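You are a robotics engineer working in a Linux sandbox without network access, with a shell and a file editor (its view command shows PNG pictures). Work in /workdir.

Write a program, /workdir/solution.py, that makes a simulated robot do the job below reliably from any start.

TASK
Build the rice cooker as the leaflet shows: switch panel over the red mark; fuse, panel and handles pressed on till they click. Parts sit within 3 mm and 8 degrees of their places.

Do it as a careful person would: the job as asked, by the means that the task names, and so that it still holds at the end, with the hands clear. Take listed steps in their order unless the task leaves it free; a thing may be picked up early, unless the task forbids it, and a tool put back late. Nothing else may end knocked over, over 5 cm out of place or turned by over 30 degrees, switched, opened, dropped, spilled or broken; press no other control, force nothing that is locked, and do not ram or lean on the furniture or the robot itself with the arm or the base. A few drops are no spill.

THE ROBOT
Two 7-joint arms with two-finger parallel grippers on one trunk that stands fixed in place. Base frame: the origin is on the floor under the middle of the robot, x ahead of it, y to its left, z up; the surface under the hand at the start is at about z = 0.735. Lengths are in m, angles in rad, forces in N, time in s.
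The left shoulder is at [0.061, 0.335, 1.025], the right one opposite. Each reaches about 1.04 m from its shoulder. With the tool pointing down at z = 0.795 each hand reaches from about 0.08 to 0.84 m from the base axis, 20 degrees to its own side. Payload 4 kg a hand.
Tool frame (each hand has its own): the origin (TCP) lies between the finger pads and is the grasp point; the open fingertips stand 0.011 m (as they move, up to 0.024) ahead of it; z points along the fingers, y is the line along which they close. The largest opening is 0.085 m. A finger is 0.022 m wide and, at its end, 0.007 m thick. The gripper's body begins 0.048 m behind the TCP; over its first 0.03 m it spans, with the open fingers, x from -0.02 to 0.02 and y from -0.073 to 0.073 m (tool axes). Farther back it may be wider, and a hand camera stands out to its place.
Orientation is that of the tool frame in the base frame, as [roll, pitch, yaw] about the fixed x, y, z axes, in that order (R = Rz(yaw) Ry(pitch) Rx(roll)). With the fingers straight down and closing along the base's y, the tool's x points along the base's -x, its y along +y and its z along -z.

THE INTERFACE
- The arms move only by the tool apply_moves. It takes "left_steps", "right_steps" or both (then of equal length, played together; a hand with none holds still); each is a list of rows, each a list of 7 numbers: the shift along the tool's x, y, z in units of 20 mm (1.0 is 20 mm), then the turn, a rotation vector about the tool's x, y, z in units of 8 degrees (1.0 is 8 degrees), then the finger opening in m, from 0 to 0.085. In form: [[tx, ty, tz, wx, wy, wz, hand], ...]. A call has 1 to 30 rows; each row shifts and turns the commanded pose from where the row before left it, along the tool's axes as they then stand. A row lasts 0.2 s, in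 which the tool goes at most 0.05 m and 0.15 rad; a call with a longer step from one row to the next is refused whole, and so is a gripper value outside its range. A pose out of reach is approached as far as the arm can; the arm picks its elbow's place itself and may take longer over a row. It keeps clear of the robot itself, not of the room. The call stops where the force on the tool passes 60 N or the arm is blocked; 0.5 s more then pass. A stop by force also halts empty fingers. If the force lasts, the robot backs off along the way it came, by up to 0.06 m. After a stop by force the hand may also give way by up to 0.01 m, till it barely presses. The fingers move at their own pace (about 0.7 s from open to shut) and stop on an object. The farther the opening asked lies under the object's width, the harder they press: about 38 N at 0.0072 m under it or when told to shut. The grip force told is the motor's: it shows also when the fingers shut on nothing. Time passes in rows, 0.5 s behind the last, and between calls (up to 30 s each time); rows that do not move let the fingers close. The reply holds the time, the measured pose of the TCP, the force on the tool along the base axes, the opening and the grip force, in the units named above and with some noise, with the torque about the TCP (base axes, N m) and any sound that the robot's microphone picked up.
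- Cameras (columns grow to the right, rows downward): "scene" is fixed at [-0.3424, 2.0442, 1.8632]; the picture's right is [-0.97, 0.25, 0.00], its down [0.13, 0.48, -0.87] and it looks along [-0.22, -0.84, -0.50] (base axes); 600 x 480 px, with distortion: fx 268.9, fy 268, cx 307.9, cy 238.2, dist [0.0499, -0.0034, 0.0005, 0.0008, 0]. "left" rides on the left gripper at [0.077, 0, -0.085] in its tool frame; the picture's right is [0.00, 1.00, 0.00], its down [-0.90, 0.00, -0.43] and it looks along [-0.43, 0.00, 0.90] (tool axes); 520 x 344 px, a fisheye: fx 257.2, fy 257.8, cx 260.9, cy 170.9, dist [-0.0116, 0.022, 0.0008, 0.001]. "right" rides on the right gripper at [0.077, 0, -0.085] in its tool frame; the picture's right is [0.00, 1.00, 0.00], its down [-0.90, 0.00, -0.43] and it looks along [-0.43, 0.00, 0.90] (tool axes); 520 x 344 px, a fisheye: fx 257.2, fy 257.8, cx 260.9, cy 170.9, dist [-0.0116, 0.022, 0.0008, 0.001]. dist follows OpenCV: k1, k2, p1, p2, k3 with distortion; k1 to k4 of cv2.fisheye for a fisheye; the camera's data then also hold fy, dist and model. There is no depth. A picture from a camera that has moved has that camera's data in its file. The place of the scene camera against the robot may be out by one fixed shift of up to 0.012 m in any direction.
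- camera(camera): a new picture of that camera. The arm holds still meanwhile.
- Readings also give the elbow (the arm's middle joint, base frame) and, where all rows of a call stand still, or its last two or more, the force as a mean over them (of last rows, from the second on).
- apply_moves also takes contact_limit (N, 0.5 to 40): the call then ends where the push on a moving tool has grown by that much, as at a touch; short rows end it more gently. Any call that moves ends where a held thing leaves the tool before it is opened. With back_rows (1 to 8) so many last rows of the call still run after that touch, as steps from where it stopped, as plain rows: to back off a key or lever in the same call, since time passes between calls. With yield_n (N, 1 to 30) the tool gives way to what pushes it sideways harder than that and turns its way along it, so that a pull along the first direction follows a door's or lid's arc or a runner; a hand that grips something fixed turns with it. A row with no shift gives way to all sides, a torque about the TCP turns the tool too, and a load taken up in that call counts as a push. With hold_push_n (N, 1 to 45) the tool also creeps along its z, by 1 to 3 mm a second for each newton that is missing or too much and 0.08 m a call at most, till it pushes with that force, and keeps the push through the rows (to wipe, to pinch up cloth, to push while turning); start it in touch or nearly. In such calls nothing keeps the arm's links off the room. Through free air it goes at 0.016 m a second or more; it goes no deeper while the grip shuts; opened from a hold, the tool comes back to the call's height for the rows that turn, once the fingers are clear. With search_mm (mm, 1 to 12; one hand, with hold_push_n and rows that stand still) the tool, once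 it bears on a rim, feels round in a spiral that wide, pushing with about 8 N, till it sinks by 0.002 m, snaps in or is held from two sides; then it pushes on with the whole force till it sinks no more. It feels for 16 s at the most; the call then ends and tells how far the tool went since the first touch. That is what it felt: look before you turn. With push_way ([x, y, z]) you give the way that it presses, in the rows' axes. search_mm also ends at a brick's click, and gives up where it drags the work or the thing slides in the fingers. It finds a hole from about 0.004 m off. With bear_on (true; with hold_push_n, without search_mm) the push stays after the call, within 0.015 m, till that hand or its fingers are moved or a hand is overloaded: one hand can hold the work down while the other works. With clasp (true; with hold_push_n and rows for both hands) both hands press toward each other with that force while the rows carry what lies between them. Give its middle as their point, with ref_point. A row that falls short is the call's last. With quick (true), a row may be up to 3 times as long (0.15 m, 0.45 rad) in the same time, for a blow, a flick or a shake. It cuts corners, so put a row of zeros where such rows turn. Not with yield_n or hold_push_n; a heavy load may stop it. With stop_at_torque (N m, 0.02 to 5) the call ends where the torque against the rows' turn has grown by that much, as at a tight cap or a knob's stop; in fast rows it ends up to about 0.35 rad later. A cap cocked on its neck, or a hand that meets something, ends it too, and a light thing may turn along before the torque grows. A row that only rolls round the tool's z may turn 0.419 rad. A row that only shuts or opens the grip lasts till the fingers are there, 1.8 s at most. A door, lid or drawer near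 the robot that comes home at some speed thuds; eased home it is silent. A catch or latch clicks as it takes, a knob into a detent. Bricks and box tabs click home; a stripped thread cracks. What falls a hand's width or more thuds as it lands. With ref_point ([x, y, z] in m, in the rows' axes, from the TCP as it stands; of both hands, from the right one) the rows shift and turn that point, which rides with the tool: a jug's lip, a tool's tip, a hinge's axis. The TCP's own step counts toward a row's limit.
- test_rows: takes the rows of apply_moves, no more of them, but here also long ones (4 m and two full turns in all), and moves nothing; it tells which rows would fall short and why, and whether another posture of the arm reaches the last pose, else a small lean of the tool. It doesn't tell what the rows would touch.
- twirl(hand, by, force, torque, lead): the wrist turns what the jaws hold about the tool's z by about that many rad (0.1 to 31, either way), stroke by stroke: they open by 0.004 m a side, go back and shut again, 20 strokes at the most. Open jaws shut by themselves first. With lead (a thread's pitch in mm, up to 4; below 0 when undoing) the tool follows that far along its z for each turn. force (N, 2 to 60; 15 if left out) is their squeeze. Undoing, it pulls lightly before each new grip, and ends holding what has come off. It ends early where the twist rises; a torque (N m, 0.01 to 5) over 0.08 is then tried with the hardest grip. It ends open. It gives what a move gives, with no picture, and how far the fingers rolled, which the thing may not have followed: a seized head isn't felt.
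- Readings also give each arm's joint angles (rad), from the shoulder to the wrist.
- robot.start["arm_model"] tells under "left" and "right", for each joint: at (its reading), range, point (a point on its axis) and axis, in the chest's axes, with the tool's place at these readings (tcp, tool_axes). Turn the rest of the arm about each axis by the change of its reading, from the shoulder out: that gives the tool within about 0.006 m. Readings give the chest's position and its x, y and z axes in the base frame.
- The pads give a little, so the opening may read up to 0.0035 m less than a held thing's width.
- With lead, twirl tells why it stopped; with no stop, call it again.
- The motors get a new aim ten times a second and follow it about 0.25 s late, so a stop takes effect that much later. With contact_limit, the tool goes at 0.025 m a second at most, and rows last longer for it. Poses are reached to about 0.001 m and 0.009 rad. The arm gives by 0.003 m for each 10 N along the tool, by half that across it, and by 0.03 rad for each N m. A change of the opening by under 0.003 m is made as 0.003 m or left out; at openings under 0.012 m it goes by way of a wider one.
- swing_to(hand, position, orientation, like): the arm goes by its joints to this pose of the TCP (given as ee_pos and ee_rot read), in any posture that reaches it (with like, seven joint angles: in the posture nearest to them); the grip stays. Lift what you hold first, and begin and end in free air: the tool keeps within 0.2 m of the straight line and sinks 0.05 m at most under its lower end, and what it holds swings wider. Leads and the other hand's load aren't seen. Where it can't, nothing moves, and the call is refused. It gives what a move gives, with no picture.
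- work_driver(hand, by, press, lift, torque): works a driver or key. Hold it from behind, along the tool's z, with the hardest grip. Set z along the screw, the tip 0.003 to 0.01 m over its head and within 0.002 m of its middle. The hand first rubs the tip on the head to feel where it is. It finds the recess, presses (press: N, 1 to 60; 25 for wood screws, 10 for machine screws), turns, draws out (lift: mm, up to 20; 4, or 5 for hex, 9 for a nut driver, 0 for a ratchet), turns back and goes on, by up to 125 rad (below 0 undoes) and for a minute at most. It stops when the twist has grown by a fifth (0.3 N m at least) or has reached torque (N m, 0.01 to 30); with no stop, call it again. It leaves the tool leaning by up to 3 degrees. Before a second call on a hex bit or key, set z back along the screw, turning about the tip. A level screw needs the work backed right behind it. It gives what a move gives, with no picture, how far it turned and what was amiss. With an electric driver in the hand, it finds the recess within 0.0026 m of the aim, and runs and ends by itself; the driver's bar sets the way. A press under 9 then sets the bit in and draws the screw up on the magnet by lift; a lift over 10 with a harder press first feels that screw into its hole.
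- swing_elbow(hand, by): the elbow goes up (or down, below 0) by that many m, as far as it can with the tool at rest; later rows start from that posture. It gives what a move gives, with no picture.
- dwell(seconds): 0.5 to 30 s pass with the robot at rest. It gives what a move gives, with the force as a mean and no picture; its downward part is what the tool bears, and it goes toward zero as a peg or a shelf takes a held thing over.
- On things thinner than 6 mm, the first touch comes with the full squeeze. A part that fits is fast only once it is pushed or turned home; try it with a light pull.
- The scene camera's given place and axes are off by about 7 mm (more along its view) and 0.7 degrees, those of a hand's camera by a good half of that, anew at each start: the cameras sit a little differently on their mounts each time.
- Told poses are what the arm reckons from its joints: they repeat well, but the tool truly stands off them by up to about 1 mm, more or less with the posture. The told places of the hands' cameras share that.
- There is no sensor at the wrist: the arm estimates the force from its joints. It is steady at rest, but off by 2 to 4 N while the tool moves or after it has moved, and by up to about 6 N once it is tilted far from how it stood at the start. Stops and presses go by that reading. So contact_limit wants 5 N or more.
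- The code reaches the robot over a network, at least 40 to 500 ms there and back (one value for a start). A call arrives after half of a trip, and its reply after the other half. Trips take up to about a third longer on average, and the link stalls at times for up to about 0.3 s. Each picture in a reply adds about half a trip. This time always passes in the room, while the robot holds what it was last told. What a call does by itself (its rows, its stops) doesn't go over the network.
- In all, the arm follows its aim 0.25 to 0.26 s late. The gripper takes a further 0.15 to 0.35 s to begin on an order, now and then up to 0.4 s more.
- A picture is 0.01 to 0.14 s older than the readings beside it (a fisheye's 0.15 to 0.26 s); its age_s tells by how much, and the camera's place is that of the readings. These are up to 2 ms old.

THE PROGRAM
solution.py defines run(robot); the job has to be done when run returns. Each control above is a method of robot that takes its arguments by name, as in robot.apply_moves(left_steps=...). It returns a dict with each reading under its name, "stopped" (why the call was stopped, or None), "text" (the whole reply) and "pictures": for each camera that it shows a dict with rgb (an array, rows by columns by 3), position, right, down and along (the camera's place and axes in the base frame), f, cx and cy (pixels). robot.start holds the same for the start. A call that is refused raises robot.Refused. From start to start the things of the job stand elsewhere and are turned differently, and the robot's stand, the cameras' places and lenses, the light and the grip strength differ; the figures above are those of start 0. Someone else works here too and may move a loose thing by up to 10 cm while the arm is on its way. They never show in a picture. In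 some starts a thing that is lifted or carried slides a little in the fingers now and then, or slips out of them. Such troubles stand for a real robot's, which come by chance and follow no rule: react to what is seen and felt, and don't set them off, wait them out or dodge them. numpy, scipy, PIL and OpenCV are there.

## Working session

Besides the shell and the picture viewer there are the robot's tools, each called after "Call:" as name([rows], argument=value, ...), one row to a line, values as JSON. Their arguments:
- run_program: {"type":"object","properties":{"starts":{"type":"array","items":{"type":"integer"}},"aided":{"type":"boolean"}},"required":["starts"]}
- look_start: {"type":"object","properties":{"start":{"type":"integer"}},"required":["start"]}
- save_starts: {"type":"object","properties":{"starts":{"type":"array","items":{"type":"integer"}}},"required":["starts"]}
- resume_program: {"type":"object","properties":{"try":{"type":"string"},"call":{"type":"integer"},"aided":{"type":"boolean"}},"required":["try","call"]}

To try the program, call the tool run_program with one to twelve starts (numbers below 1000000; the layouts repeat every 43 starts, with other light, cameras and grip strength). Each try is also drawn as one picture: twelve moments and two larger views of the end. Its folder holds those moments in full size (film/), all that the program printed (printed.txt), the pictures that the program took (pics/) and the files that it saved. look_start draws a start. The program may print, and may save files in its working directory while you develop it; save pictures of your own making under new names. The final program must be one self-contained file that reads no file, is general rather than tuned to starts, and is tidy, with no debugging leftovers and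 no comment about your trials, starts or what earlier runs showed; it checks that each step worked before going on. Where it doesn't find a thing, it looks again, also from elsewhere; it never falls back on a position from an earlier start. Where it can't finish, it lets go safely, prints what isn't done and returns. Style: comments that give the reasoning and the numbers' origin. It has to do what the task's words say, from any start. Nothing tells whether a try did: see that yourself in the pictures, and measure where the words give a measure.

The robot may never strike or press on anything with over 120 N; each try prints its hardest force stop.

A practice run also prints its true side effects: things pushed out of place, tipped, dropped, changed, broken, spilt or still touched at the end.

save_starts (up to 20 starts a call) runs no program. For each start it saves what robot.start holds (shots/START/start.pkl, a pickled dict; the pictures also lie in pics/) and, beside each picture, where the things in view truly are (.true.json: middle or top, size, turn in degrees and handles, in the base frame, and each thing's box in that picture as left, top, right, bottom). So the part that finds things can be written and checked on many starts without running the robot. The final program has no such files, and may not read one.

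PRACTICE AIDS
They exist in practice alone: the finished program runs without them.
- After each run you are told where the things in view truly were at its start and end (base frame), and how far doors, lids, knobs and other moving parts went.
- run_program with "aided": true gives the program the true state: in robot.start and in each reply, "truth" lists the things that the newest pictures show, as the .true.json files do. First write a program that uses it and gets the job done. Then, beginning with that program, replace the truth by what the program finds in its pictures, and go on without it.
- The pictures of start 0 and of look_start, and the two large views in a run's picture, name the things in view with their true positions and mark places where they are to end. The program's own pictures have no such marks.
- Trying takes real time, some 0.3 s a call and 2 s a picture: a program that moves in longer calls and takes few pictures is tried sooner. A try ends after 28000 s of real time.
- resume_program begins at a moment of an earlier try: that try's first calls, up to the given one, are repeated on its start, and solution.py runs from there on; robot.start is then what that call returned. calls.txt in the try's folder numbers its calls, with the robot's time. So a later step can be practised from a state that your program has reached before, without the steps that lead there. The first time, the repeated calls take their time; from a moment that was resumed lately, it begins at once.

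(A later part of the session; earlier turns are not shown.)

```bash
cd /workdir && cat src/p4_plan.py
```

```text
# ---------------------------------------------------------------- ways through the room

WIDE_BERTH = 18 * MM    # kept from everything on the way over the bench
ELBOW = 52 * MM         # the arm's radius at its middle joint, rounded up
SPARE = 0.2             # rad that a plan leaves each joint short of its limit
OVER_ALL = 140 * MM     # the tool point's height at which the fingers clear the shell by as much


class Bench:
    """All that is known to stand on and around the bench."""

    def __init__(self, hands):
        self.hands, self.furniture, self.things = hands, [], []
        self.mat = self.corners = None                    # the mat's pose, and the area to search

    def furnish(self, mat):
        self.mat, self.corners = mat, mat[:2, 3] + np.array([(-0.42, -0.38), (0.25, 0.46)])
        self.furniture = [Thing(WALL, mat), Thing(NEXT_PLACE, mat), Thing(LEAFLET, mat @ LEAFLET_ON_MAT)]

    def besides(self, *things):
        return [thing for thing in self.things if thing not in things]

    def apart_from(self, thing):
        """The parts that stay behind when this one is carried off."""
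        return [other for other in self.besides(thing) if not (thing and other.host is thing)]

    def around(self, thing):
        return self.besides(thing) + self.furniture

    def loose(self, thing):
        """The other parts that are not built in."""
        return [other for other in self.besides(thing) if not other.host and other.kind is not BASE]

    @contextmanager
    def without(self, things):
        """For planning: these things are gone meanwhile."""
        before, self.things = self.things, self.besides(*things)
        try:
            yield
        finally:
            self.things = before

    def above(self, x, y, z, heading):
        """A pose of the tool over the mat; from its middle in mm, heading in degrees."""
        return self.mat @ frame(np.array([x, y, z]) * MM, tool_axes(heading * DEG))

    def home(self, hand):
        """Where a hand waits while the other one works: aside, but far enough out that the
        upper arm does not stand upright, where the shoulder's joints line up."""
        return self.above(-200, 520, 170, -90) if hand.side == "left" else self.above(-225, -250, 170, 90)

    def gap(self, hand, poses, balls, ignore=None):
        """The least distance (up to 30 mm) of these balls, riding on the tool, from anything."""
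        poses = np.array(poses)
        points = (balls[:, :3] @ poses[:, :3, :3].transpose(0, 2, 1) + poses[:, None, :3, 3]).reshape(-1, 3)
        radii = np.tile(balls[:, 3], len(poses))
        idle = [Thing(IDLE_HAND, frame(self.home(other)[:3, 3]))
                for other in self.hands if other is not hand]
        least = min(30 * MM, (points[:, 2] - radii).min() - BENCH_Z)
        for thing in self.apart_from(ignore) + self.furniture + idle:
            local = carry(inverse(thing.pose), points)
            near = np.maximum(thing.kind.low - local, local - thing.kind.high).max(1) - radii < least
            if near.any():
                # Parts may stand close to the wall, which is drawn 10 mm too near: it needs less berth.
                gap = (thing.distance(points[near]) - radii[near]).min()
                least = min(least, 6 * gap if thing.kind is WALL else gap)
        return least

    def follow(self, hand, angles, poses, spare=SPARE, berth=WIDE_BERTH):
        """The joint angles after these poses, or None if a joint or the wall is in the way."""
        if np.linalg.norm(hand.chain.wrist(np.array(poses)), axis=1).max() > STRETCH + 3 * MM:
            return None
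        result = hand.chain.follow(angles, poses, spare)
        if result and self.furniture[0].distance(result[1]).min() > ELBOW + berth:
            return result[0]
        return None

    def way(self, hand, start, angles, goal, opening, load=None, hold=None, spare=SPARE, berth=WIDE_BERTH):
        """Legs (up, over, down) as low as is safe, and the joint angles at their end; or None."""
        balls = hand_balls(opening)
        if load:
            balls = np.vstack([balls, np.c_[carry(hold, load.kind.skin), np.zeros(len(load.kind.skin))]])

        def clear(first, last, laps, margin):
            return self.gap(hand, [first] + glide(first, last, laps, 12 * MM), balls, load) >= margin

        def over(pose, level):
            """The pose at that level, drawn into reach and away from the wall."""
            pose = hand.chain.drawn_in(raised(pose, max(level - pose[2, 3], 0)))
            room = (self.furniture[0].distance(carry(pose, balls[:, :3])) - balls[:, 3]).min()
            return frame(max(4 * MM - room, 0) * self.mat[:3, 1]) @ pose

        def reached(first, last, laps):
            return [hand.chain.drawn_in(pose) for pose in glide(first, last, laps)]

        # The way up and the way down may come as close to things as their ends do.
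        tight = min(0.5 * MM, self.gap(hand, [start, goal], balls, load) - 0.5 * MM)
        # A load is carried low, where a slip does least harm. An empty hand goes over the tallest
        # part, since someone may have moved it.
        lowest = min(start[2, 3], goal[2, 3]) if load else BENCH_Z + OVER_ALL
        # From under one of the shell's ledges, the way leads aside before it leads up.
        exits = [frame((*polar(30 * MM, bearing), 0)) @ start for bearing in range(0, 360, 30)]
        roofed = load and not clear(start, raised(start, 60 * MM), 0, tight)
        out = max(exits, key=lambda pose: self.gap(hand, [pose], balls, load)) if roofed else start
        if not clear(start, out, 0, tight):
            return None
        for laps in (0, 1, -1):
            if self.follow(hand, angles, reached(start, goal, laps), spare, berth) is None:
                continue
            for level in np.arange(lowest, BENCH_Z + 0.36, 15 * MM):
                first, last = over(out, level), over(goal, level)
                if not (clear(first, last, laps, berth) and clear(out, first, 0, tight)
                        and clear(last, goal, 0, tight)):
                    continue
                legs = [glide(start, out), glide(out, first), reached(first, last, laps), glide(last, goal)]
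                legs = [leg for leg, before in zip(legs, (start, out, first, last))
                        if not np.allclose(leg[-1], before, atol=1e-4)]
                end = self.follow(hand, angles, sum(legs, [start]), spare, berth)
                if end is not None:
                    return legs, end
        return None


# ---------------------------------------------------------------- choosing hand and grip

ROOMY = 1.5             # the crowding of a hand that has 3.5 mm of room
HOVER = 45 * MM         # from this far above its grip the hand looks at a part once more
BACK = 120 * MM         # from this far behind the fingers come in for a push
PATIENCE = 100          # links of a chain of moves that are tried; each takes up to a second or so
Grip = namedtuple("Grip", "pose width opening cost")      # pose: the tool's, in the part's frame
Move = namedtuple("Move", "thing hand grip goal")
TURNED = [np.eye(3), ON_SIDE, ON_SIDE.T, ON_SIDE @ ON_SIDE]       # the rests that a part is turned to


def up_of(pose):
    """Which of its own axes points up."""
    axis = np.abs(pose[2, :3]).argmax()
    return tuple(np.sign(pose[2, axis]) * np.eye(3)[axis] + 0)


def levelled(pose):
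    """The axes of a part that leans on something, once it lies flat."""
    up = pose[:3, :3] @ up_of(pose)
    return turn(unit(np.cross(up, Z)) * np.arccos(min(up[2], 1))) @ pose[:3, :3]


def level_grips(kind, pinch, up):
    """Fingertip places, tool axes and costs for lifting a part and setting it down as it is.
    The hand leans only about the line along which the fingers close, so the pads stay flat."""
    heights, leans = kind.skin @ up, (0, 7, -7, 14, -14, 21, -21, 28, -28)
    for y, lean in itertools.product((pinch.direction, -pinch.direction), leans):
        z = -np.cos(lean * DEG) * up - np.sin(lean * DEG) * np.cross(y, up)
        # The leaning pad's lower corner goes as deep as the bite allows.
        lowest = max(heights.max() - kind.bite, heights.min() + 1.5 * MM)
        depth = heights.max() - lowest - PAD * abs(np.sin(lean * DEG))
        if depth > 2.5 * MM:
            # The pad's middle line crosses the pinch half way down the gripped stretch.
            crossing = pinch.point + (heights.max() - depth / 2 - pinch.point @ up) * up
            yield crossing - z * depth / 2 / (z @ up), y, z, pinch.cost + abs(lean) / 20


def tipping_grips(kind, pinch, up, up_after):
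    """The same for a quarter turn: the hand leans by about half of it at either end."""
    for y, lean in itertools.product((pinch.direction, -pinch.direction), (35, 40, 45, 50, 55)):
        z = -np.cos(lean * DEG) * up - np.sin(lean * DEG) * up_after
        lowest = [max((kind.skin @ axis).max() - 25 * MM, (kind.skin @ axis).min() + 1.5 * MM)
                  + PAD * abs(np.cross(y, z) @ axis) for axis in (up, up_after)]
        yield np.linalg.solve([up, up_after, y], [*lowest, pinch.point @ y]), y, z, 0


@cache
def grips(kind, up, up_after):
    """The grips for lifting a part with one of its axes up and setting it down with the same
    or the next one up."""
    up, up_after, found = np.array(up), np.array(up_after), []
    for pinch in kind.pinches:
        slant = max(abs(pinch.direction @ up), abs(pinch.direction @ up_after))
        if pinch.cost and abs((pinch.point - kind.middle) @ up) > 4.5 * MM:
            continue
        if slant < 0.1 and up @ up_after > 0.5:
            options = level_grips(kind, pinch, up)
        elif slant < 0.1 and up @ up_after > -0.5 and not pinch.cost:
            options = tipping_grips(kind, pinch, up, up_after)
        elif kind is POT and up @ Z > 0.5 < up_after @ Z:
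            z = unit(np.cross(pinch.direction, np.cross(pinch.direction, Z)))
            options = [(pinch.point, side * pinch.direction, z, 0) for side in (1, -1)]
        else:
            continue
        opening = min(pinch.width + kind.spare, OPEN)
        balls = hand_balls(opening)
        for tip, y, z, cost in options:
            pose = frame(tip - tip_ahead(pinch.width) * z, np.array([np.cross(y, z), y, z]).T)
            if (kind.distance(carry(pose, balls[:, :3])) - balls[:, 3]).min() > 1 * MM:
                found.append(Grip(pose, pinch.width, opening, cost))
    return found


@contextmanager
def supposing(thing, pose):
    """For planning: the thing stands at this pose meanwhile."""
    before, thing.pose = thing.pose, pose
    try:
        yield
    finally:
        thing.pose = before


class Planner:
    """Chooses the next move of a part: which hand, which grip, and where to."""

    def __init__(self, bench):
        self.bench, self.patience, self.spare = bench, PATIENCE, SPARE

    def crowding(self, hand, thing, pose, opening):
        """The cost of bringing the fingers straight down to this pose: nil with 8 mm of room."""
        balls = hand_balls(opening)
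        if self.bench.gap(hand, [pose], balls, thing) < 0.5 * MM:
            return np.inf
        descent = [raised(pose, height * MM) for height in (6, 14, 24, 34, 45, 60, 80)]
        gap = self.bench.gap(hand, descent, balls, thing)
        return np.inf if gap < 1.5 * MM else max(8 * MM - gap, 0) / (3 * MM)

    def blindness(self, thing, pose, grip):
        """The cost of a grip over which the camera cannot see a small part at this pose."""
        camera = carry(raised(pose @ grip.pose, HOVER), CAMERA)
        line = carry(pose, thing.kind.middle) - camera
        run = min(other.hit(camera, unit(line)[None])[0] for other in self.bench.besides(thing))
        # The last 12 mm may pass through the pin or the blade that takes the part.
        return 3 * (thing.kind not in LARGE and run < np.linalg.norm(line) - 12 * MM)

    def strain(self, hand, poses, hover):
        """The cost of the arm's posture over each of these poses: nil with 40 mm of leeway."""
        leeway = np.minimum(hand.chain.leeway(poses), hand.chain.leeway(raised(poses, hover)))
        return np.where(leeway > 4 * MM, np.maximum(1 - leeway / (40 * MM), 0), np.inf)

    def within_reach(self, thing, pose, spare, crowded=np.inf):
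        """Whether a hand gets at the thing at this pose, less crowded than that, with the fingers
        so much wider apart than the thing."""
        return any(self.strain(hand, pose @ grip.pose, HOVER) < np.inf
                   and self.crowding(hand, thing, pose @ grip.pose, min(grip.width + spare, OPEN)) < crowded
                   for grip in grips(thing.kind, up_of(pose), up_of(pose)) for hand in self.bench.hands)

    def liftable(self, thing, crowded=np.inf):
        return self.within_reach(thing, thing.pose, thing.kind.spare, crowded)

    def placeable(self, thing, seat):
        """Whether a hand gets at the seat, and no loose part lies under it or right beside it."""
        footprint = carry(seat, thing.kind.skin) * (1, 1, 0) + (BENCH_Z + 7 * MM) * Z
        return (all(other.distance(footprint).min() > 12 * MM for other in self.bench.loose(thing))
                and self.within_reach(thing, seat, thing.kind.release))

    def visit(self, hand, start, angles, end, hover, *held):
        """The joint angles after going over this pose, down to it and up again; or None."""
        above = raised(end, hover)
        way = self.bench.way(hand, start, angles, above, *held, spare=self.spare)
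        return way and self.bench.follow(hand, way[1], glide(above, end) + glide(end, above), self.spare)

    def moves(self, thing, goals, hover=HOVER, extra=0):
        """The moves that bring the thing to one of the goals in one grip: the best for each goal,
        the cheapest first. Room and joints are checked only for those that come to the top.
        The goals have the same side up; extra is what each costs of itself."""
        options = grips(thing.kind, up_of(thing.pose), up_of(goals[0]))
        if not options:
            return
        picks = thing.pose @ np.array([grip.pose for grip in options])
        puts = np.array(goals)[:, None] @ np.array([grip.pose for grip in options])
        swings = np.array([apart(thing.pose, goal)[1] for goal in goals])
        queue = []
        for side, hand in enumerate(self.bench.hands):
            # Turning the part or the hand costs a little, so that of equal moves the plainest wins.
            costs = ((0.2 * swings + extra)[:, None] + self.strain(hand, puts, hover)
                     + [grip.cost + 0.1 * apart(hand.aim, pick)[1] for grip, pick in zip(options, picks)]
                     + self.strain(hand, picks, HOVER))
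            queue += [(costs[goal, grip], False, side, goal, grip)
                      for goal, grip in np.argwhere(costs < np.inf)]
        heapq.heapify(queue)

        @cache
        def pick_crowding(hand, grip):
            # A pot that has come to lean may be in the way of the fingers itself.
            return self.crowding(hand, None if thing.kind is POT else thing, picks[grip],
                                 options[grip].opening)

        @cache
        def lifted(hand, grip):
            return self.visit(hand, hand.aim, hand.angles, picks[grip], HOVER, options[grip].opening)

        done, failures = set(), 0
        while queue and failures < 40:
            cost, checked, side, goal, grip = heapq.heappop(queue)
            hand, put, width = self.bench.hands[side], puts[goal, grip], options[grip].width
            if goal in done or pick_crowding(hand, grip) == np.inf:
                continue
            if not checked:
                cost += (pick_crowding(hand, grip) + self.blindness(thing, thing.pose, options[grip])
                         + self.crowding(hand, thing, put, width + thing.kind.release)
                         + self.blindness(thing, goals[goal], options[grip]))
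                if cost < np.inf:
                    heapq.heappush(queue, (cost, True, side, goal, grip))
            elif lifted(hand, grip) is not None:
                angles = self.visit(hand, raised(picks[grip], HOVER), lifted(hand, grip), put, hover,
                                    width, thing, inverse(options[grip].pose))
                home = self.bench.home(hand)
                if angles is not None and self.bench.way(hand, raised(put, hover), angles, home, width):
                    done.add(goal)
                    yield Move(thing, hand, options[grip], goals[goal])
                else:
                    failures += 1

    def free_spots(self, thing):
        """Places on the bench with room around them, best where both hands reach well. The bench
        ends 437 mm before the mat's middle; small parts stay farther from there, as they may roll."""
        ahead = range(-320 if thing.kind in LARGE else -260, 121, 20)
        places = carry(self.bench.mat, patch(ahead, range(-280, 301, 20), [10]))
        size = thing.kind.high[0] if thing.kind in LARGE else thing.kind.reach
        rooms = {other: np.linalg.norm((places - other.middle)[:, :2], axis=1) - other.kind.high[0] - size
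                 if other.kind in LARGE else other.distance(places) - size
                 for other in self.bench.around(thing)}
        room = np.min(list(rooms.values()), axis=0)
        # The hands want 70 mm around the base for their work.
        ease = np.min([left - 70 * MM * (other.kind is BASE and thing.kind in LARGE)
                       for other, left in rooms.items()], axis=0)
        far = np.max([np.linalg.norm(places - hand.chain.shoulder, axis=1)
                      for hand in self.bench.hands], axis=0)
        worth = np.minimum(ease, 70 * MM) - 0.15 * far - 0.1 * np.linalg.norm(places - thing.middle, axis=1)
        spots = []
        for index in np.argsort(-worth):
            place = places[index, :2]
            if room[index] > 12 * MM and all(np.linalg.norm(place - spot) > 70 * MM for spot in spots):
                spots.append(place)
        return spots[:8]

    def set_downs(self, thing, rest):
        """Moves that lay the thing on a free spot, resting as given; the better spots first."""
        spots, headings = self.free_spots(thing), np.arange(0, 360, 30) * DEG
        goals = [resting(thing.kind, *spot, heading, rest) for spot in spots for heading in headings]
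        if goals:
            yield from self.moves(thing, goals, extra=0.7 * np.arange(len(spots)).repeat(len(headings)))

    def laying_aside(self, thing):
        """The best move that lays the thing on a free spot with the same side up; or None."""
        return next(self.set_downs(thing, levelled(thing.pose)), None)

    def chain(self, thing, seats, hover, shifts):
        """The first move of a chain that seats the thing: quarter turns until it is the right way
        up, with so many plain shifts among them, and then the move to the seat. Or None."""
        def turns_left(axes):
            return min(1 - np.dot(up_of(axes), up_of(seat)) for seat in seats)

        start = thing.pose
        self.patience -= 1
        if turns_left(start) == 0 and shifts == 0:
            same_side_up = [seat for seat in seats if up_of(seat) == up_of(start)]
            return next(self.moves(thing, same_side_up, hover), None)
        options = [(rest, shifts) for rest in TURNED if turns_left(rest) == turns_left(start) - 1]
        if shifts:
            options.insert(0, (levelled(start), shifts - 1))
        for rest, shifts_left in options:
            for move in itertools.islice(self.set_downs(thing, rest), 14):
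                if self.patience <= 0:
                    return None
                with supposing(thing, move.goal):
                    if self.chain(thing, seats, hover, shifts_left):
                        return move
        return None

    def clearing(self, thing, has_room):
        """A move that takes a loose part away, so that the thing comes to have room; or None."""
        def has_room_without(others):
            with self.bench.without(others):
                return has_room()

        hindrances = self.bench.loose(thing)
        if not has_room_without(hindrances):
            return None
        for other in list(hindrances):
            rest = [hindrance for hindrance in hindrances if hindrance is not other]
            hindrances = rest if has_room_without(rest) else hindrances
        for other in hindrances:
            for move in itertools.islice(self.set_downs(other, levelled(other.pose)), 40):
                with supposing(other, move.goal):
                    if has_room_without([hindrance for hindrance in hindrances if hindrance is not other]):
                        return move
        return None

    def push(self, thing):
        """How shut fingers can push a hemmed-in part to where it is easily lifted: a hand and its
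        poses along the bench; or None. The fingers' broad sides and the least lean come first."""
        points, middle = carry(thing.pose, thing.kind.skin), thing.middle
        leans = [0 * X] + [np.r_[polar(lean * DEG, toward), 0]
                           for lean in (15, 30, 42) for toward in range(0, 360, 45)]
        for length, bearing in itertools.product((50 * MM, 80 * MM, 110 * MM), range(0, 360, 20)):
            way = np.r_[polar(1, bearing), 0]
            track = np.vstack([points + share * length * way for share in np.arange(1, 11) / 10])
            if min(other.distance(track).min() for other in self.bench.around(thing)) < 0:
                continue
            with supposing(thing, frame(length * way) @ thing.pose):
                if not self.liftable(thing, ROOMY):
                    continue
            behind = middle - (((middle - points) @ way).max() + PAD + 4 * MM) * way
            for lean, twist, hand in itertools.product(leans, (90, -90, 0, 180), self.bench.hands):
                axes = tool_axes((bearing + twist) * DEG, lean)
                tip = np.r_[behind[:2], BENCH_Z + 3 * MM + PAD * np.sin(np.linalg.norm(lean))]
                first = frame(tip - tip_ahead(0) * axes[:, 2], axes)
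                poses = [first] + glide(first, frame((length + 8 * MM) * way) @ first, pace=10 * MM)
                # The fingers come and go along their own length, which takes them under a ledge.
                swept = np.array([[pose @ frame(-share * BACK * Z) for share in np.linspace(0, 1, 9)]
                                  for pose in poses])
                if (hand.chain.leeway(swept).min() > 4 * MM
                        and self.bench.gap(hand, swept[0], hand_balls(0)) > MM
                        and self.bench.gap(hand, np.vstack(swept), hand_balls(0), thing) > MM
                        and self.visit(hand, hand.aim, hand.angles, swept[0, -1], MM, 0) is not None):
                    return hand, poses
        return None

    def next_move(self, thing, seats, hover):
        """Only where nothing else is left does a plan go right up to the joints' limits."""
        move = self.first_move(thing, seats, hover)
        self.spare = 0
        move = move or self.first_move(thing, seats, hover)
        self.spare = SPARE
        return move

    def first_move(self, thing, seats, hover):
        """Room is made first: at the seat, and where the thing lies."""
        for has_room in (lambda: self.placeable(thing, seats[0]), lambda: self.liftable(thing)):
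            move = None if has_room() else self.clearing(thing, has_room)
            if move:
                return move
        if thing.kind is LEVER and up_of(thing.pose)[0]:
            # No grip turns the switch arm off its edge; but it topples once it leans by over 20 degrees.
            return next(self.set_downs(thing, turn(-58 * DEG * up_of(thing.pose)[0] * Y)), None)
        for shifts in range(3):
            self.patience = PATIENCE
            move = self.chain(thing, seats, hover, shifts)
            if move:
                return move
        return self.clearing(thing, lambda: self.liftable(thing, ROOMY))
```

```bash
cd /workdir && sed -n 1,400p src/p5_job.py
```

```text
# ---------------------------------------------------------------- the job

class Step:
    """A part's seat in the frame of its host, from how far above it is lined up, and how far it
    has to slide down by itself because the fingers cannot follow (all in mm)."""

    def __init__(self, kind, host, x=0, y=0, z=0, degrees=0, hover=28, drop=0, clicks=False):
        self.kind, self.host, self.clicks = kind, host, clicks
        self.seat = frame(np.array([x, y, z]) * MM, turn(degrees * DEG * Z))
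        self.hover, self.drop = hover * MM, drop * MM


# The order of the leaflet.
STEPS = [
    *[Step(POST, BASE, *pin, 8) for pin in PIN_CIRCLE],
    Step(FUSE, BASE, *SOCKET, 8, clicks=True),
    Step(LEVER, BASE, z=8, hover=32),
    Step(SPRING, BASE, z=16),
    Step(PLATE, BASE, z=19.7),
    Step(SENSOR, BASE, z=28, drop=5),
    SHELL_STEP := Step(SHELL, BASE, z=16, hover=40),
    *[Step(HANDLE, SHELL, side * SIDE_BLADE, 0, SIDE_LEDGE + 2.3, 90, clicks=True) for side in (1, -1)],
    Step(PANEL, SHELL, 0, -FRONT_BLADE, FRONT_LEDGE + 2, hover=32, clicks=True),
    Step(POT, SHELL, z=23, hover=85, drop=12),
    Step(LID, SHELL, z=105, hover=45),
]

# Where the right hand looks from (x and y from the mat's middle in mm, heading in degrees);
# the left hand does so in mirror image. Every part shows in three or more pictures of a round.
LOOKOUTS = [[(-140, -195, 90), (10, 5, 90), (-70, -45, 180), (10, -175, 270)],
            [(-200, -100, 140), (-40, -230, 170), (70, -90, 225), (-150, -20, 250)]]
GIVE = 0.9 * MM                               # of the pads, while they press a part on something
SIDEWAYS = 1 * MM                             # what arm, pads and shell give together for a newton
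HOME = 4.2 * MM     # the arm backs off a touch by up to 3 mm; the shallowest seat is 6 mm deep
# Where a part is tried if it stays on the rim of its seat: along the tool's x and y, nearest
# first, in three rounds. The seats have 0.5 mm of play or more, so a grid of 0.9 mm finds them.
GRID = sorted((0.9 * MM * np.array([x, y]) for x in range(-3, 4) for y in range(-2, 3)
               if x * x + 2 * y * y < 10), key=np.linalg.norm)
TRIALS = [GRID[:1], GRID[:9], GRID[9:]]
# The task allows 3 mm. The errors of plate, shell, pot and lid add up, so each gets a quarter.
SEATED, CENTRED = 2.6 * MM, 0.75 * MM
NEAR = 9 * MM                                 # a part that is nearer to its seat may be in it
HOST_DOUBT = np.r_[2 * MM, 2 * MM, 0, 0, 0, 1 * DEG]      # of the pose of the base or the shell
UNDERSIZE = 1.2 * MM                          # so much too far away the base seems to a true arm
FLANGE_SLIDE = 16 * MM                        # the pot's flange lies so far above the fingertips
TRIES = 10                                    # mishaps for each step; a slip may count as two


def nearest_seat(thing, step, host):
    """Of the poses in which the thing sits right, the one nearest to its own; in the host's frame."""
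    return min((step.seat @ alike for alike in step.kind.alike),
               key=lambda seat: apart(host.pose @ seat, thing.pose)[1])


class Job:
    """Both hands, what they know of the bench, and the work on it."""

    def __init__(self, robot):
        self.left, self.right = self.hands = [Hand(robot, side) for side in ("left", "right")]
        self.bench = Bench(self.hands)
        self.planner, self.around = Planner(self.bench), self.bench.around
        self.rounds = 0                                   # of pictures of the whole bench
        self.troubles, self.seatings = Counter(), Counter()       # for each step
        self.handled = set()                              # the kinds that a hand has had hold of

    def all(self, kind):
        return [thing for thing in self.bench.things if thing.kind is kind]

    def the(self, kind):
        if not self.all(kind):
            raise Trouble(f"the {kind.name} is not in sight")
        return self.all(kind)[0]

    def steps_left(self):
        return [step for step in STEPS if not any(thing.step is step for thing in self.bench.things)]

    # ------------------------------------------------------------ getting about

    def travel(self, hand, goal, feeling=False):
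        """The hand never stands just where the plan had it, so the margins may have to shrink.
        Near a joint's limit the robot can still help itself with its elbow."""
        for spare, berth in ((SPARE, WIDE_BERTH), (0.05, 12 * MM), (-0.3, 6 * MM)):
            way = self.bench.way(hand, hand.aim, hand.angles, goal, max(hand.asked, hand.opening),
                                 hand.load, hand.hold, spare, berth)
            if way:
                break
            hand.lift_elbow(20 * MM)
        else:
            raise Trouble(f"the {hand.side} hand has no clear way")
        for leg in way[0]:
            hand.play(leg, feeling)

    def park(self, hand):
        if apart(hand.aim, self.bench.home(hand))[0] > 10 * MM:
            self.travel(hand, self.bench.home(hand))

    def use(self, hand):
        """Only one hand is over the work at a time."""
        self.park(self.left if hand is self.right else self.right)

    def limber(self, hand):
        """Bring an empty arm into its best posture. A twisted one is swung back high before the
        trunk and far from the wall, because the tool may stray by 0.2 m meanwhile."""
        if np.any(hand.plain_posture() != hand.angles):
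            self.use(hand)
            high = frame(hand.chain.shoulder * (1, 0.4, 1) + 0.36 * X, hand.aim[:3, :3])
            hand.ease_to(hand.chain.drawn_in(raised(hand.aim, high[2, 3] - hand.aim[2, 3])), PACE)
            hand.ease_to(high, PACE)
            hand.untwist()
            print("  limber", np.round(hand.angles, 2))  #dev
        hand.lift_elbow()

    def approach(self, hand, goal, opening):
        """Bring an empty hand down to the goal, after a look from above, and take a picture.
        It feels its way down, since someone may have put something there unseen."""
        self.use(hand)
        hand.asked = opening
        self.travel(hand, hand.chain.drawn_in(raised(goal, max(BENCH_Z + OVER_ALL - goal[2, 3], 0))))
        self.check_loose_things(hand.look())
        self.travel(hand, goal, feeling=True)
        hand.ease_to(goal)
        return hand.look()

    # ------------------------------------------------------------ looking over the bench

    def find_bench(self):
        """The blue mat tells where the work lies; the hands rise until they see enough of it."""
        for _ in range(3):
            mat = find_mat([hand.shot for hand in self.hands])
            if mat is not None:
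                return self.bench.furnish(mat)
            for hand in self.hands:
                hand.ease_to(hand.chain.drawn_in(raised(hand.aim, 60 * MM)))
                hand.look()
        raise Trouble("the work mat is not in sight")

    def look_around(self):
        shots = []
        self.limber(self.left)
        for hand, side in ((self.right, 1), (self.left, -1)):
            self.use(hand)
            hand.asked = OPEN
            for x, y, heading in LOOKOUTS[self.rounds % len(LOOKOUTS)]:
                self.limber(hand)
                self.travel(hand, hand.chain.drawn_in(self.bench.above(x, side * y, 240, side * heading)))
                shots.append(hand.look())
        self.rounds += 1
        return shots

    def take_stock(self):
        """Look over the whole bench: forget what is no longer in its place, find what is missing.
        While something stays missing, more pictures are taken from elsewhere."""
        bench = self.bench
        if not bench.furniture:
            self.find_bench()
        shots = [hand.look() if self.rounds else hand.shot for hand in self.hands]
        for enough in (CERTAIN, CONVINCING):
            shots += self.look_around()
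            if not bench.things:
                pads = [find_pads(hand.eye, shots) for hand in self.hands]
                for kind in LARGE:
                    bench.things += candidates(kind, 1, bench.corners, BENCH_Z, shots, self.around(None))
                calibrate(bench.things, shots, bench.furniture, pads)
                mat = find_mat(shots)
                bench.furnish(bench.mat if mat is None else mat)
            bench.things = [thing for thing in bench.things if self.still_there(thing, shots)]
            for kind in COUNTS:
                if len(self.all(kind)) < COUNTS[kind]:
                    self.search(kind, shots, enough)
            if len(bench.things) == sum(COUNTS.values()):
                return

    def still_there(self, thing, shots):
        """What is built so far stays in the model. Its outermost part tells where it stands."""
        shots, others = nearest(shots, thing, 5), self.around(thing)
        if not (thing.host or any(other.host is thing for other in others)):
            fit = settle(thing, shots, others, 3 * MM, 3 * DEG)
            print("   still", thing.kind.name, np.round(fit, 2))  #dev
            return fit.share > CERTAIN
        if thing.kind is (SHELL if any(shell.host for shell in self.all(SHELL)) else BASE):
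            before, swings = thing.pose, np.arange(-18, 19, 3) * DEG
            # A knock shifts it by a little; someone else may move it by up to 100 mm.
            for shifts in (np.linspace(-36, 36, 41) * MM, np.linspace(-108, 108, 81) * MM):
                fit = refit(thing, shots, others, HOST_DOUBT, {0: shifts, 1: shifts, 5: swings})
                if fit.share > CONVINCING:
                    break
            note("still", thing, fit, before, shots[0])  #dev
            if thing.host:                                # it has taken the base along
                after, thing.pose = thing.pose, before
                thing.host.pose = after @ inverse(before) @ thing.host.pose
        return True

    def landings(self, kind, shots):
        """Where a part may have come to lie if it was dropped over the work."""
        step, others = self.steps_left()[0], self.around(None)
        for other in others:
            corners = [other.middle[:2] - 0.1, other.middle[:2] + 0.1]
            if kind in LARGE and kind is step.kind and other.kind is step.host:
                yield from candidates(kind, 2, corners, (other.pose @ step.seat)[2, 3], shots, [])
            elif kind not in LARGE and other.kind in FLOORS:
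                floor = other.pose[2, 3] + FLOORS[other.kind]
                yield from candidates(kind, 2, corners, floor, shots, others)

    def search(self, kind, shots, enough):
        """Find the missing parts of this kind: those that fit best, if they fit well enough."""
        others, step, dropped = self.around(None), self.steps_left()[0], kind in self.handled
        # A few more candidates are fitted than parts are missing, and yet more at a second look.
        count = COUNTS[kind] - len(self.all(kind)) + (1 if kind in LARGE else 7 if self.rounds > 1 else 2)
        found = list(candidates(kind, count, self.bench.corners, BENCH_Z, shots, others))
        if dropped and kind is LEVER:                     # on its edge, it looks much the same from afar
            found += [Thing(kind, resting(kind, *flat.middle[:2], 0, flat.pose[:3, :3] @ ON_EDGE))
                      for flat in found]
        found += self.landings(kind, shots) if dropped else []
        if dropped and kind in LARGE and enough < CERTAIN:            # so slow that it comes last
            found += leaning(kind, 5, self.bench.corners, shots, others)
        seated = [Thing(kind, host.pose @ step.seat) for host in self.all(step.host)
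                  if dropped and kind is step.kind]
        shares = {thing: fit_found(thing, shots, others, dropped) for thing in found + seated}
        print("  search", kind.name, [(round(float(shares[t]), 2), *np.round(t.middle / MM).astype(int).tolist(), round(np.arccos(np.clip(t.pose[2, 2], -1, 1)) / DEG)) for t in sorted(shares, key=shares.get)[:-5:-1]]) if self.rounds > 1 else 0  #dev
        for thing in sorted(shares, key=shares.get, reverse=True):
            # What lies in or on the work overlaps it in the model, so it needs the better proof.
            if any(collide(thing, other) for other in self.bench.things):
                proven = ((thing in seated or kind in LARGE) and shares[thing] > CERTAIN
                          and has_colour(thing, shots, others)
                          and not only_look_alike(thing, shots, others))
            else:
                proven = shares[thing] > (CERTAIN if thing in seated else enough)
            if proven and len(self.all(kind)) < COUNTS[kind]:
                self.bench.things.append(thing)
                found_note(thing, shares[thing])  #dev

    def check_loose_things(self, shot):
        """Someone may have moved a part into the hand's way; it is then missing from its place."""
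        seen = []  #dev
        for thing in self.bench.things:
            # Only what is near enough and in plain sight can be judged from one picture.
            near = np.linalg.norm(thing.middle - shot.place) < 0.25 + 2 * thing.kind.reach
            in_sight = shot.shows(carry(thing.pose, thing.kind.core), self.around(thing)).mean()
            if not thing.host and near and in_sight > (0.4 if thing.kind in LARGE else 0.9):
                with supposing(thing, thing.pose):
                    fit = refine([thing], [shot], self.around(thing), ON_BENCH / 2)
                seen.append(f"{thing.kind.name.split()[-1]} {fit.share:.2f}/{fit.count}")  #dev
                if fit.count > 30 and fit.share < CONVINCING / 2:
                    raise Trouble(f"the {thing.kind.name} is not where it was")
        print("  check", ", ".join(x for x in seen if float(x.split()[1][:4]) < 0.6), f"({len(seen)})")  #dev

    # ------------------------------------------------------------ looking closely

    def look_at(self, thing, normal):
        """A picture of a small thing's face with this normal, as close and as square as can be;
        or None. The hand stands beside the line of sight."""
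        points = carry(thing.pose, thing.kind.skin)
        points = points[points @ normal > (points @ normal).max() - 2 * MM]
        views = [(unit(np.r_[polar(1, bearing), slope]), bearing * DEG, distance * MM + thing.kind.reach)
                 for bearing in range(0, 360, 20) for slope in (0.85, 1.4)
                 for distance in (115, 145, 180, 230)]
        hands = sorted(self.hands, key=lambda hand: np.linalg.norm(hand.aim[:3, 3] - thing.middle))
        for out, bearing, distance in sorted(views, key=lambda view: -view[0] @ normal / view[2]):
            for hand, twist, lean in itertools.product(hands, (45, -45, 85, -85), (15, 0)):
                axes = tool_axes(bearing + twist * DEG, lean * DEG * unit(np.cross(Z, out)))
                tool = frame(thing.middle + distance * out - axes @ CAMERA, axes)
                if (out @ normal > 0.45 and hand.chain.leeway(tool) > 0
                        and hand.imagine(tool).shows(points, self.around(thing)).mean() > 0.95
                        and self.bench.gap(hand, [tool], hand_balls(OPEN)) > 10 * MM
                        and self.bench.way(hand, hand.aim, hand.angles, tool, OPEN)):
                    return self.approach(hand, tool, OPEN)
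        return None

    def look_down(self, thing, heading, hands=None):
        """A picture from above with all of a large thing's rim in it; or None. High over the far
        side of the bench, the hand has to lean to get there."""
        for lean, hand, aside in itertools.product((0, 8, 16), hands or (self.right, self.left),
                                                   (0, 30, -30, 60, -60)):
            axes = tool_axes((heading + aside) * DEG, -lean * DEG * Y)
            tool = frame(carry(thing.pose, thing.kind.high * Z) + axes @ (-20 * MM, 0, -90 * MM), axes)
            if hand.chain.leeway(tool) > 0 and self.bench.way(hand, hand.aim, hand.angles, tool, OPEN):
                return self.approach(hand, tool, OPEN)
        return None

    def gauge(self, hand, base):
        """An arm may stand up to 3 mm higher or lower than it reads, which would spoil every close
        fit. The size of the base in a picture from above tells the height to about 0.4 mm."""
        shot = None if hand.gauged else self.look_down(base, 90, [hand])
        if shot:
            with supposing(base, base.pose):
                fit = refit(base, [shot], self.around(base), np.r_[[3 * MM] * 3, 0, 0, 2 * DEG],
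                            dict.fromkeys(range(3), np.linspace(-6, 6, 9) * MM))
                droop = base.pose[2, 3] - BENCH_Z + UNDERSIZE
            print("  gauge", hand.side, round(droop / MM, 1), np.round(fit, 2))  #dev
            hand.gauged = fit.share > CERTAIN
            if hand.gauged and abs(droop) > MM:
                hand.correct_height(droop)

    def read_faces(self, thing):
        """Look at a block from the sides that may bear its marks until it is clear how it lies.
        If it stays unclear, the likelier pose stands."""
        normals = [side * thing.pose[:3, :3] @ mark.normal for mark in thing.kind.marks for side in (1, -1)]
        sightings = []
        for normal in sorted(normals, key=lambda normal: (abs(normal[2]) > 0.5, normal[0])):
            shot = None if thing.faces_known else self.look_at(thing, normal)
            if shot:
                self.locate(thing, shot)
                sightings.append((shot, thing.middle))
                thing.faces_known = read_faces(thing, sightings, self.around(thing)) > 0.5
                print("  faces", thing.faces_known, faces_truth(thing))  #dev

    def locate(self, thing, shot):
        """Fit a loose thing to a close picture."""
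        before, others = thing.pose, self.around(thing)
        fit = settle(thing, [shot], others, 8 * MM, 8 * DEG)
        if apart(thing.pose, before)[0] > 5 * MM:         # the best fit may lie farther on
            fit = settle(thing, [shot], others, 12 * MM, 20 * DEG)
        note("loose", thing, fit, before, shot)  #dev
        if fit.count < PLENTY / 2:                        # a neighbour hides it
            thing.pose = before
        elif not borne_out(thing, fit, [shot], others):
            thing.pose = before
            raise Trouble(f"the {thing.kind.name} is not where it was")

    def refit_host(self, host, shot, screens=()):
        """Fit the part that takes the next one; it slides easily on the mat."""
        before, shifts = host.pose, np.linspace(-12, 12, 21) * MM
        fit = refit(host, [shot], [*self.around(host), *screens], HOST_DOUBT,
                    {0: shifts, 1: shifts, 5: np.linspace(-6, 6, 9) * DEG})
        note("host", host, fit, before, shot)  #dev
        # With few samples, it takes three in four to rule out chance.
        if fit.share < (CONVINCING if fit.count > PLENTY else 0.75) or fit.count < PLENTY / 2:
            host.pose = before
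            if fit.count > PLENTY:                        # else the load hides it
                raise Trouble(f"the {host.kind.name} is not where it was")

    def refit_load(self, hand, shot):
        """A large or long load may have swung or slid in its grip. A small one is mostly hidden
        by the fingers, but they centre it."""
        thing, axes = hand.load, shot.tool[:3, :3]
        before = thing.pose = shot.tool @ hand.hold
        if thing.kind not in LARGE + [PANEL]:
            note("load", thing, refine([thing], [shot], self.around(thing), np.r_[0, 0.7 * MM, 0, 0, 0, 0.7 * DEG], axes, reaches=(3, 2, 1.5)), before, shot, axes)  #dev
            thing.pose = before  #dev
            return
        spans = {2: np.arange(-2, 11) * MM, 4: np.arange(-9, 10, 3) * DEG,
                 5: [0] if thing.kind.round else np.arange(-10, 11, 2) * DEG}
        doubt = np.r_[1.5 * MM, 1 * MM, 1.5 * MM, 2 * DEG, 2 * DEG, 1 * DEG]
        fit = refit(thing, [shot], self.around(thing), doubt, spans, axes)
        if fit.share < CERTAIN:                           # a wide swing about the fingertips
            thing.pose, swings = before, np.arange(-16, 17, 2) * DEG
            fit = refit(thing, [shot], self.around(thing), doubt, {2: spans[2], 3: swings, 4: swings[::2]},
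                        axes, carry(shot.tool, tip_ahead(hand.width) * Z))
        note("load", thing, fit, before, shot, axes)  #dev
        if fit.share < CONVINCING or fit.count < PLENTY / 2:
            thing.pose = before
            if fit.count >= PLENTY / 2:                   # else the fingers hide it
                raise Trouble(f"the {thing.kind.name} is not in the fingers as it was taken")
        hand.hold = inverse(shot.tool) @ thing.pose

    def slide(self, hand, shot):
        """How far the load seems to have slid down between the pads; 1 mm is within the error."""
        thing, held = hand.load, shot.tool @ hand.hold
        with supposing(thing, held):
            sweep(thing, [shot], self.around(thing), {2: np.arange(0, -thing.kind.bite - MM / 2, -MM)})
            print("  slide", round((held[2, 3] - thing.pose[2, 3]) / MM))  #dev
            length = held[2, 3] - thing.pose[2, 3]
        return length if length > 1.5 * MM else 0

    def sits(self, thing, host, seat, shot):
        """Whether the picture shows the thing in its seat. Seen at a slant, a part that has stayed
        too high seems shifted as well. Once it has been felt to go home three times, a poor fit
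        is put down to the light."""
        self.refit_host(host, shot)
        thing.pose = host.pose @ seat
        doubt = np.r_[2 * MM, 2 * MM, 0, 0, 0, 0 if thing.kind.round else 3 * DEG]
        shifts, swings = np.linspace(-6, 6, 11) * MM, np.linspace(-15, 15, 13) * DEG
        fit = refit(thing, [shot], self.around(thing), doubt,
                    {0: shifts, 1: shifts, 5: [0] if thing.kind.round else swings})
        note("seat", thing, fit, host.pose @ seat, shot)  #dev
        off, twist = apart(thing.pose, host.pose @ seat)
        if only_look_alike(thing, [shot], self.around(thing)):
            thing.faces_known = False
            return False
        seen = fit.share > (CERTAIN if self.seatings[self.steps_left()[0]] < 3 else CONVINCING)
        if thing.kind is SPRING:
            seen = fit.share > CONVINCING and on_its_pin(thing, shot)
        return seen and off < SEATED and twist < 5 * DEG

    # ------------------------------------------------------------ taking and giving

    def take(self, move):
        """Look, grip and lift. The fingers are asked 8 mm too far, which gives their full force."""
        thing, hand, grip = move.thing, move.hand, move.grip
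        self.locate(thing, self.approach(hand, raised(thing.pose @ grip.pose, HOVER), grip.opening))
        pick = thing.pose @ grip.pose
        if self.bench.gap(hand, [pick], hand_balls(grip.opening), thing) < -2 * MM:
            raise Trouble(f"the {thing.kind.name} lies too near its neighbour for this grip")
        hand.ease_to(raised(pick, 30 * MM))
        hand.sink_to(pick[2, 3], 3 * MM)
        if hand.pose[2, 3] > pick[2, 3] + 3.5 * MM:       # nearer, they have only grazed the bench
            raise Trouble(f"the fingers met something over the {thing.kind.name}")
        hand.grip(grip.width - 8 * MM)
```

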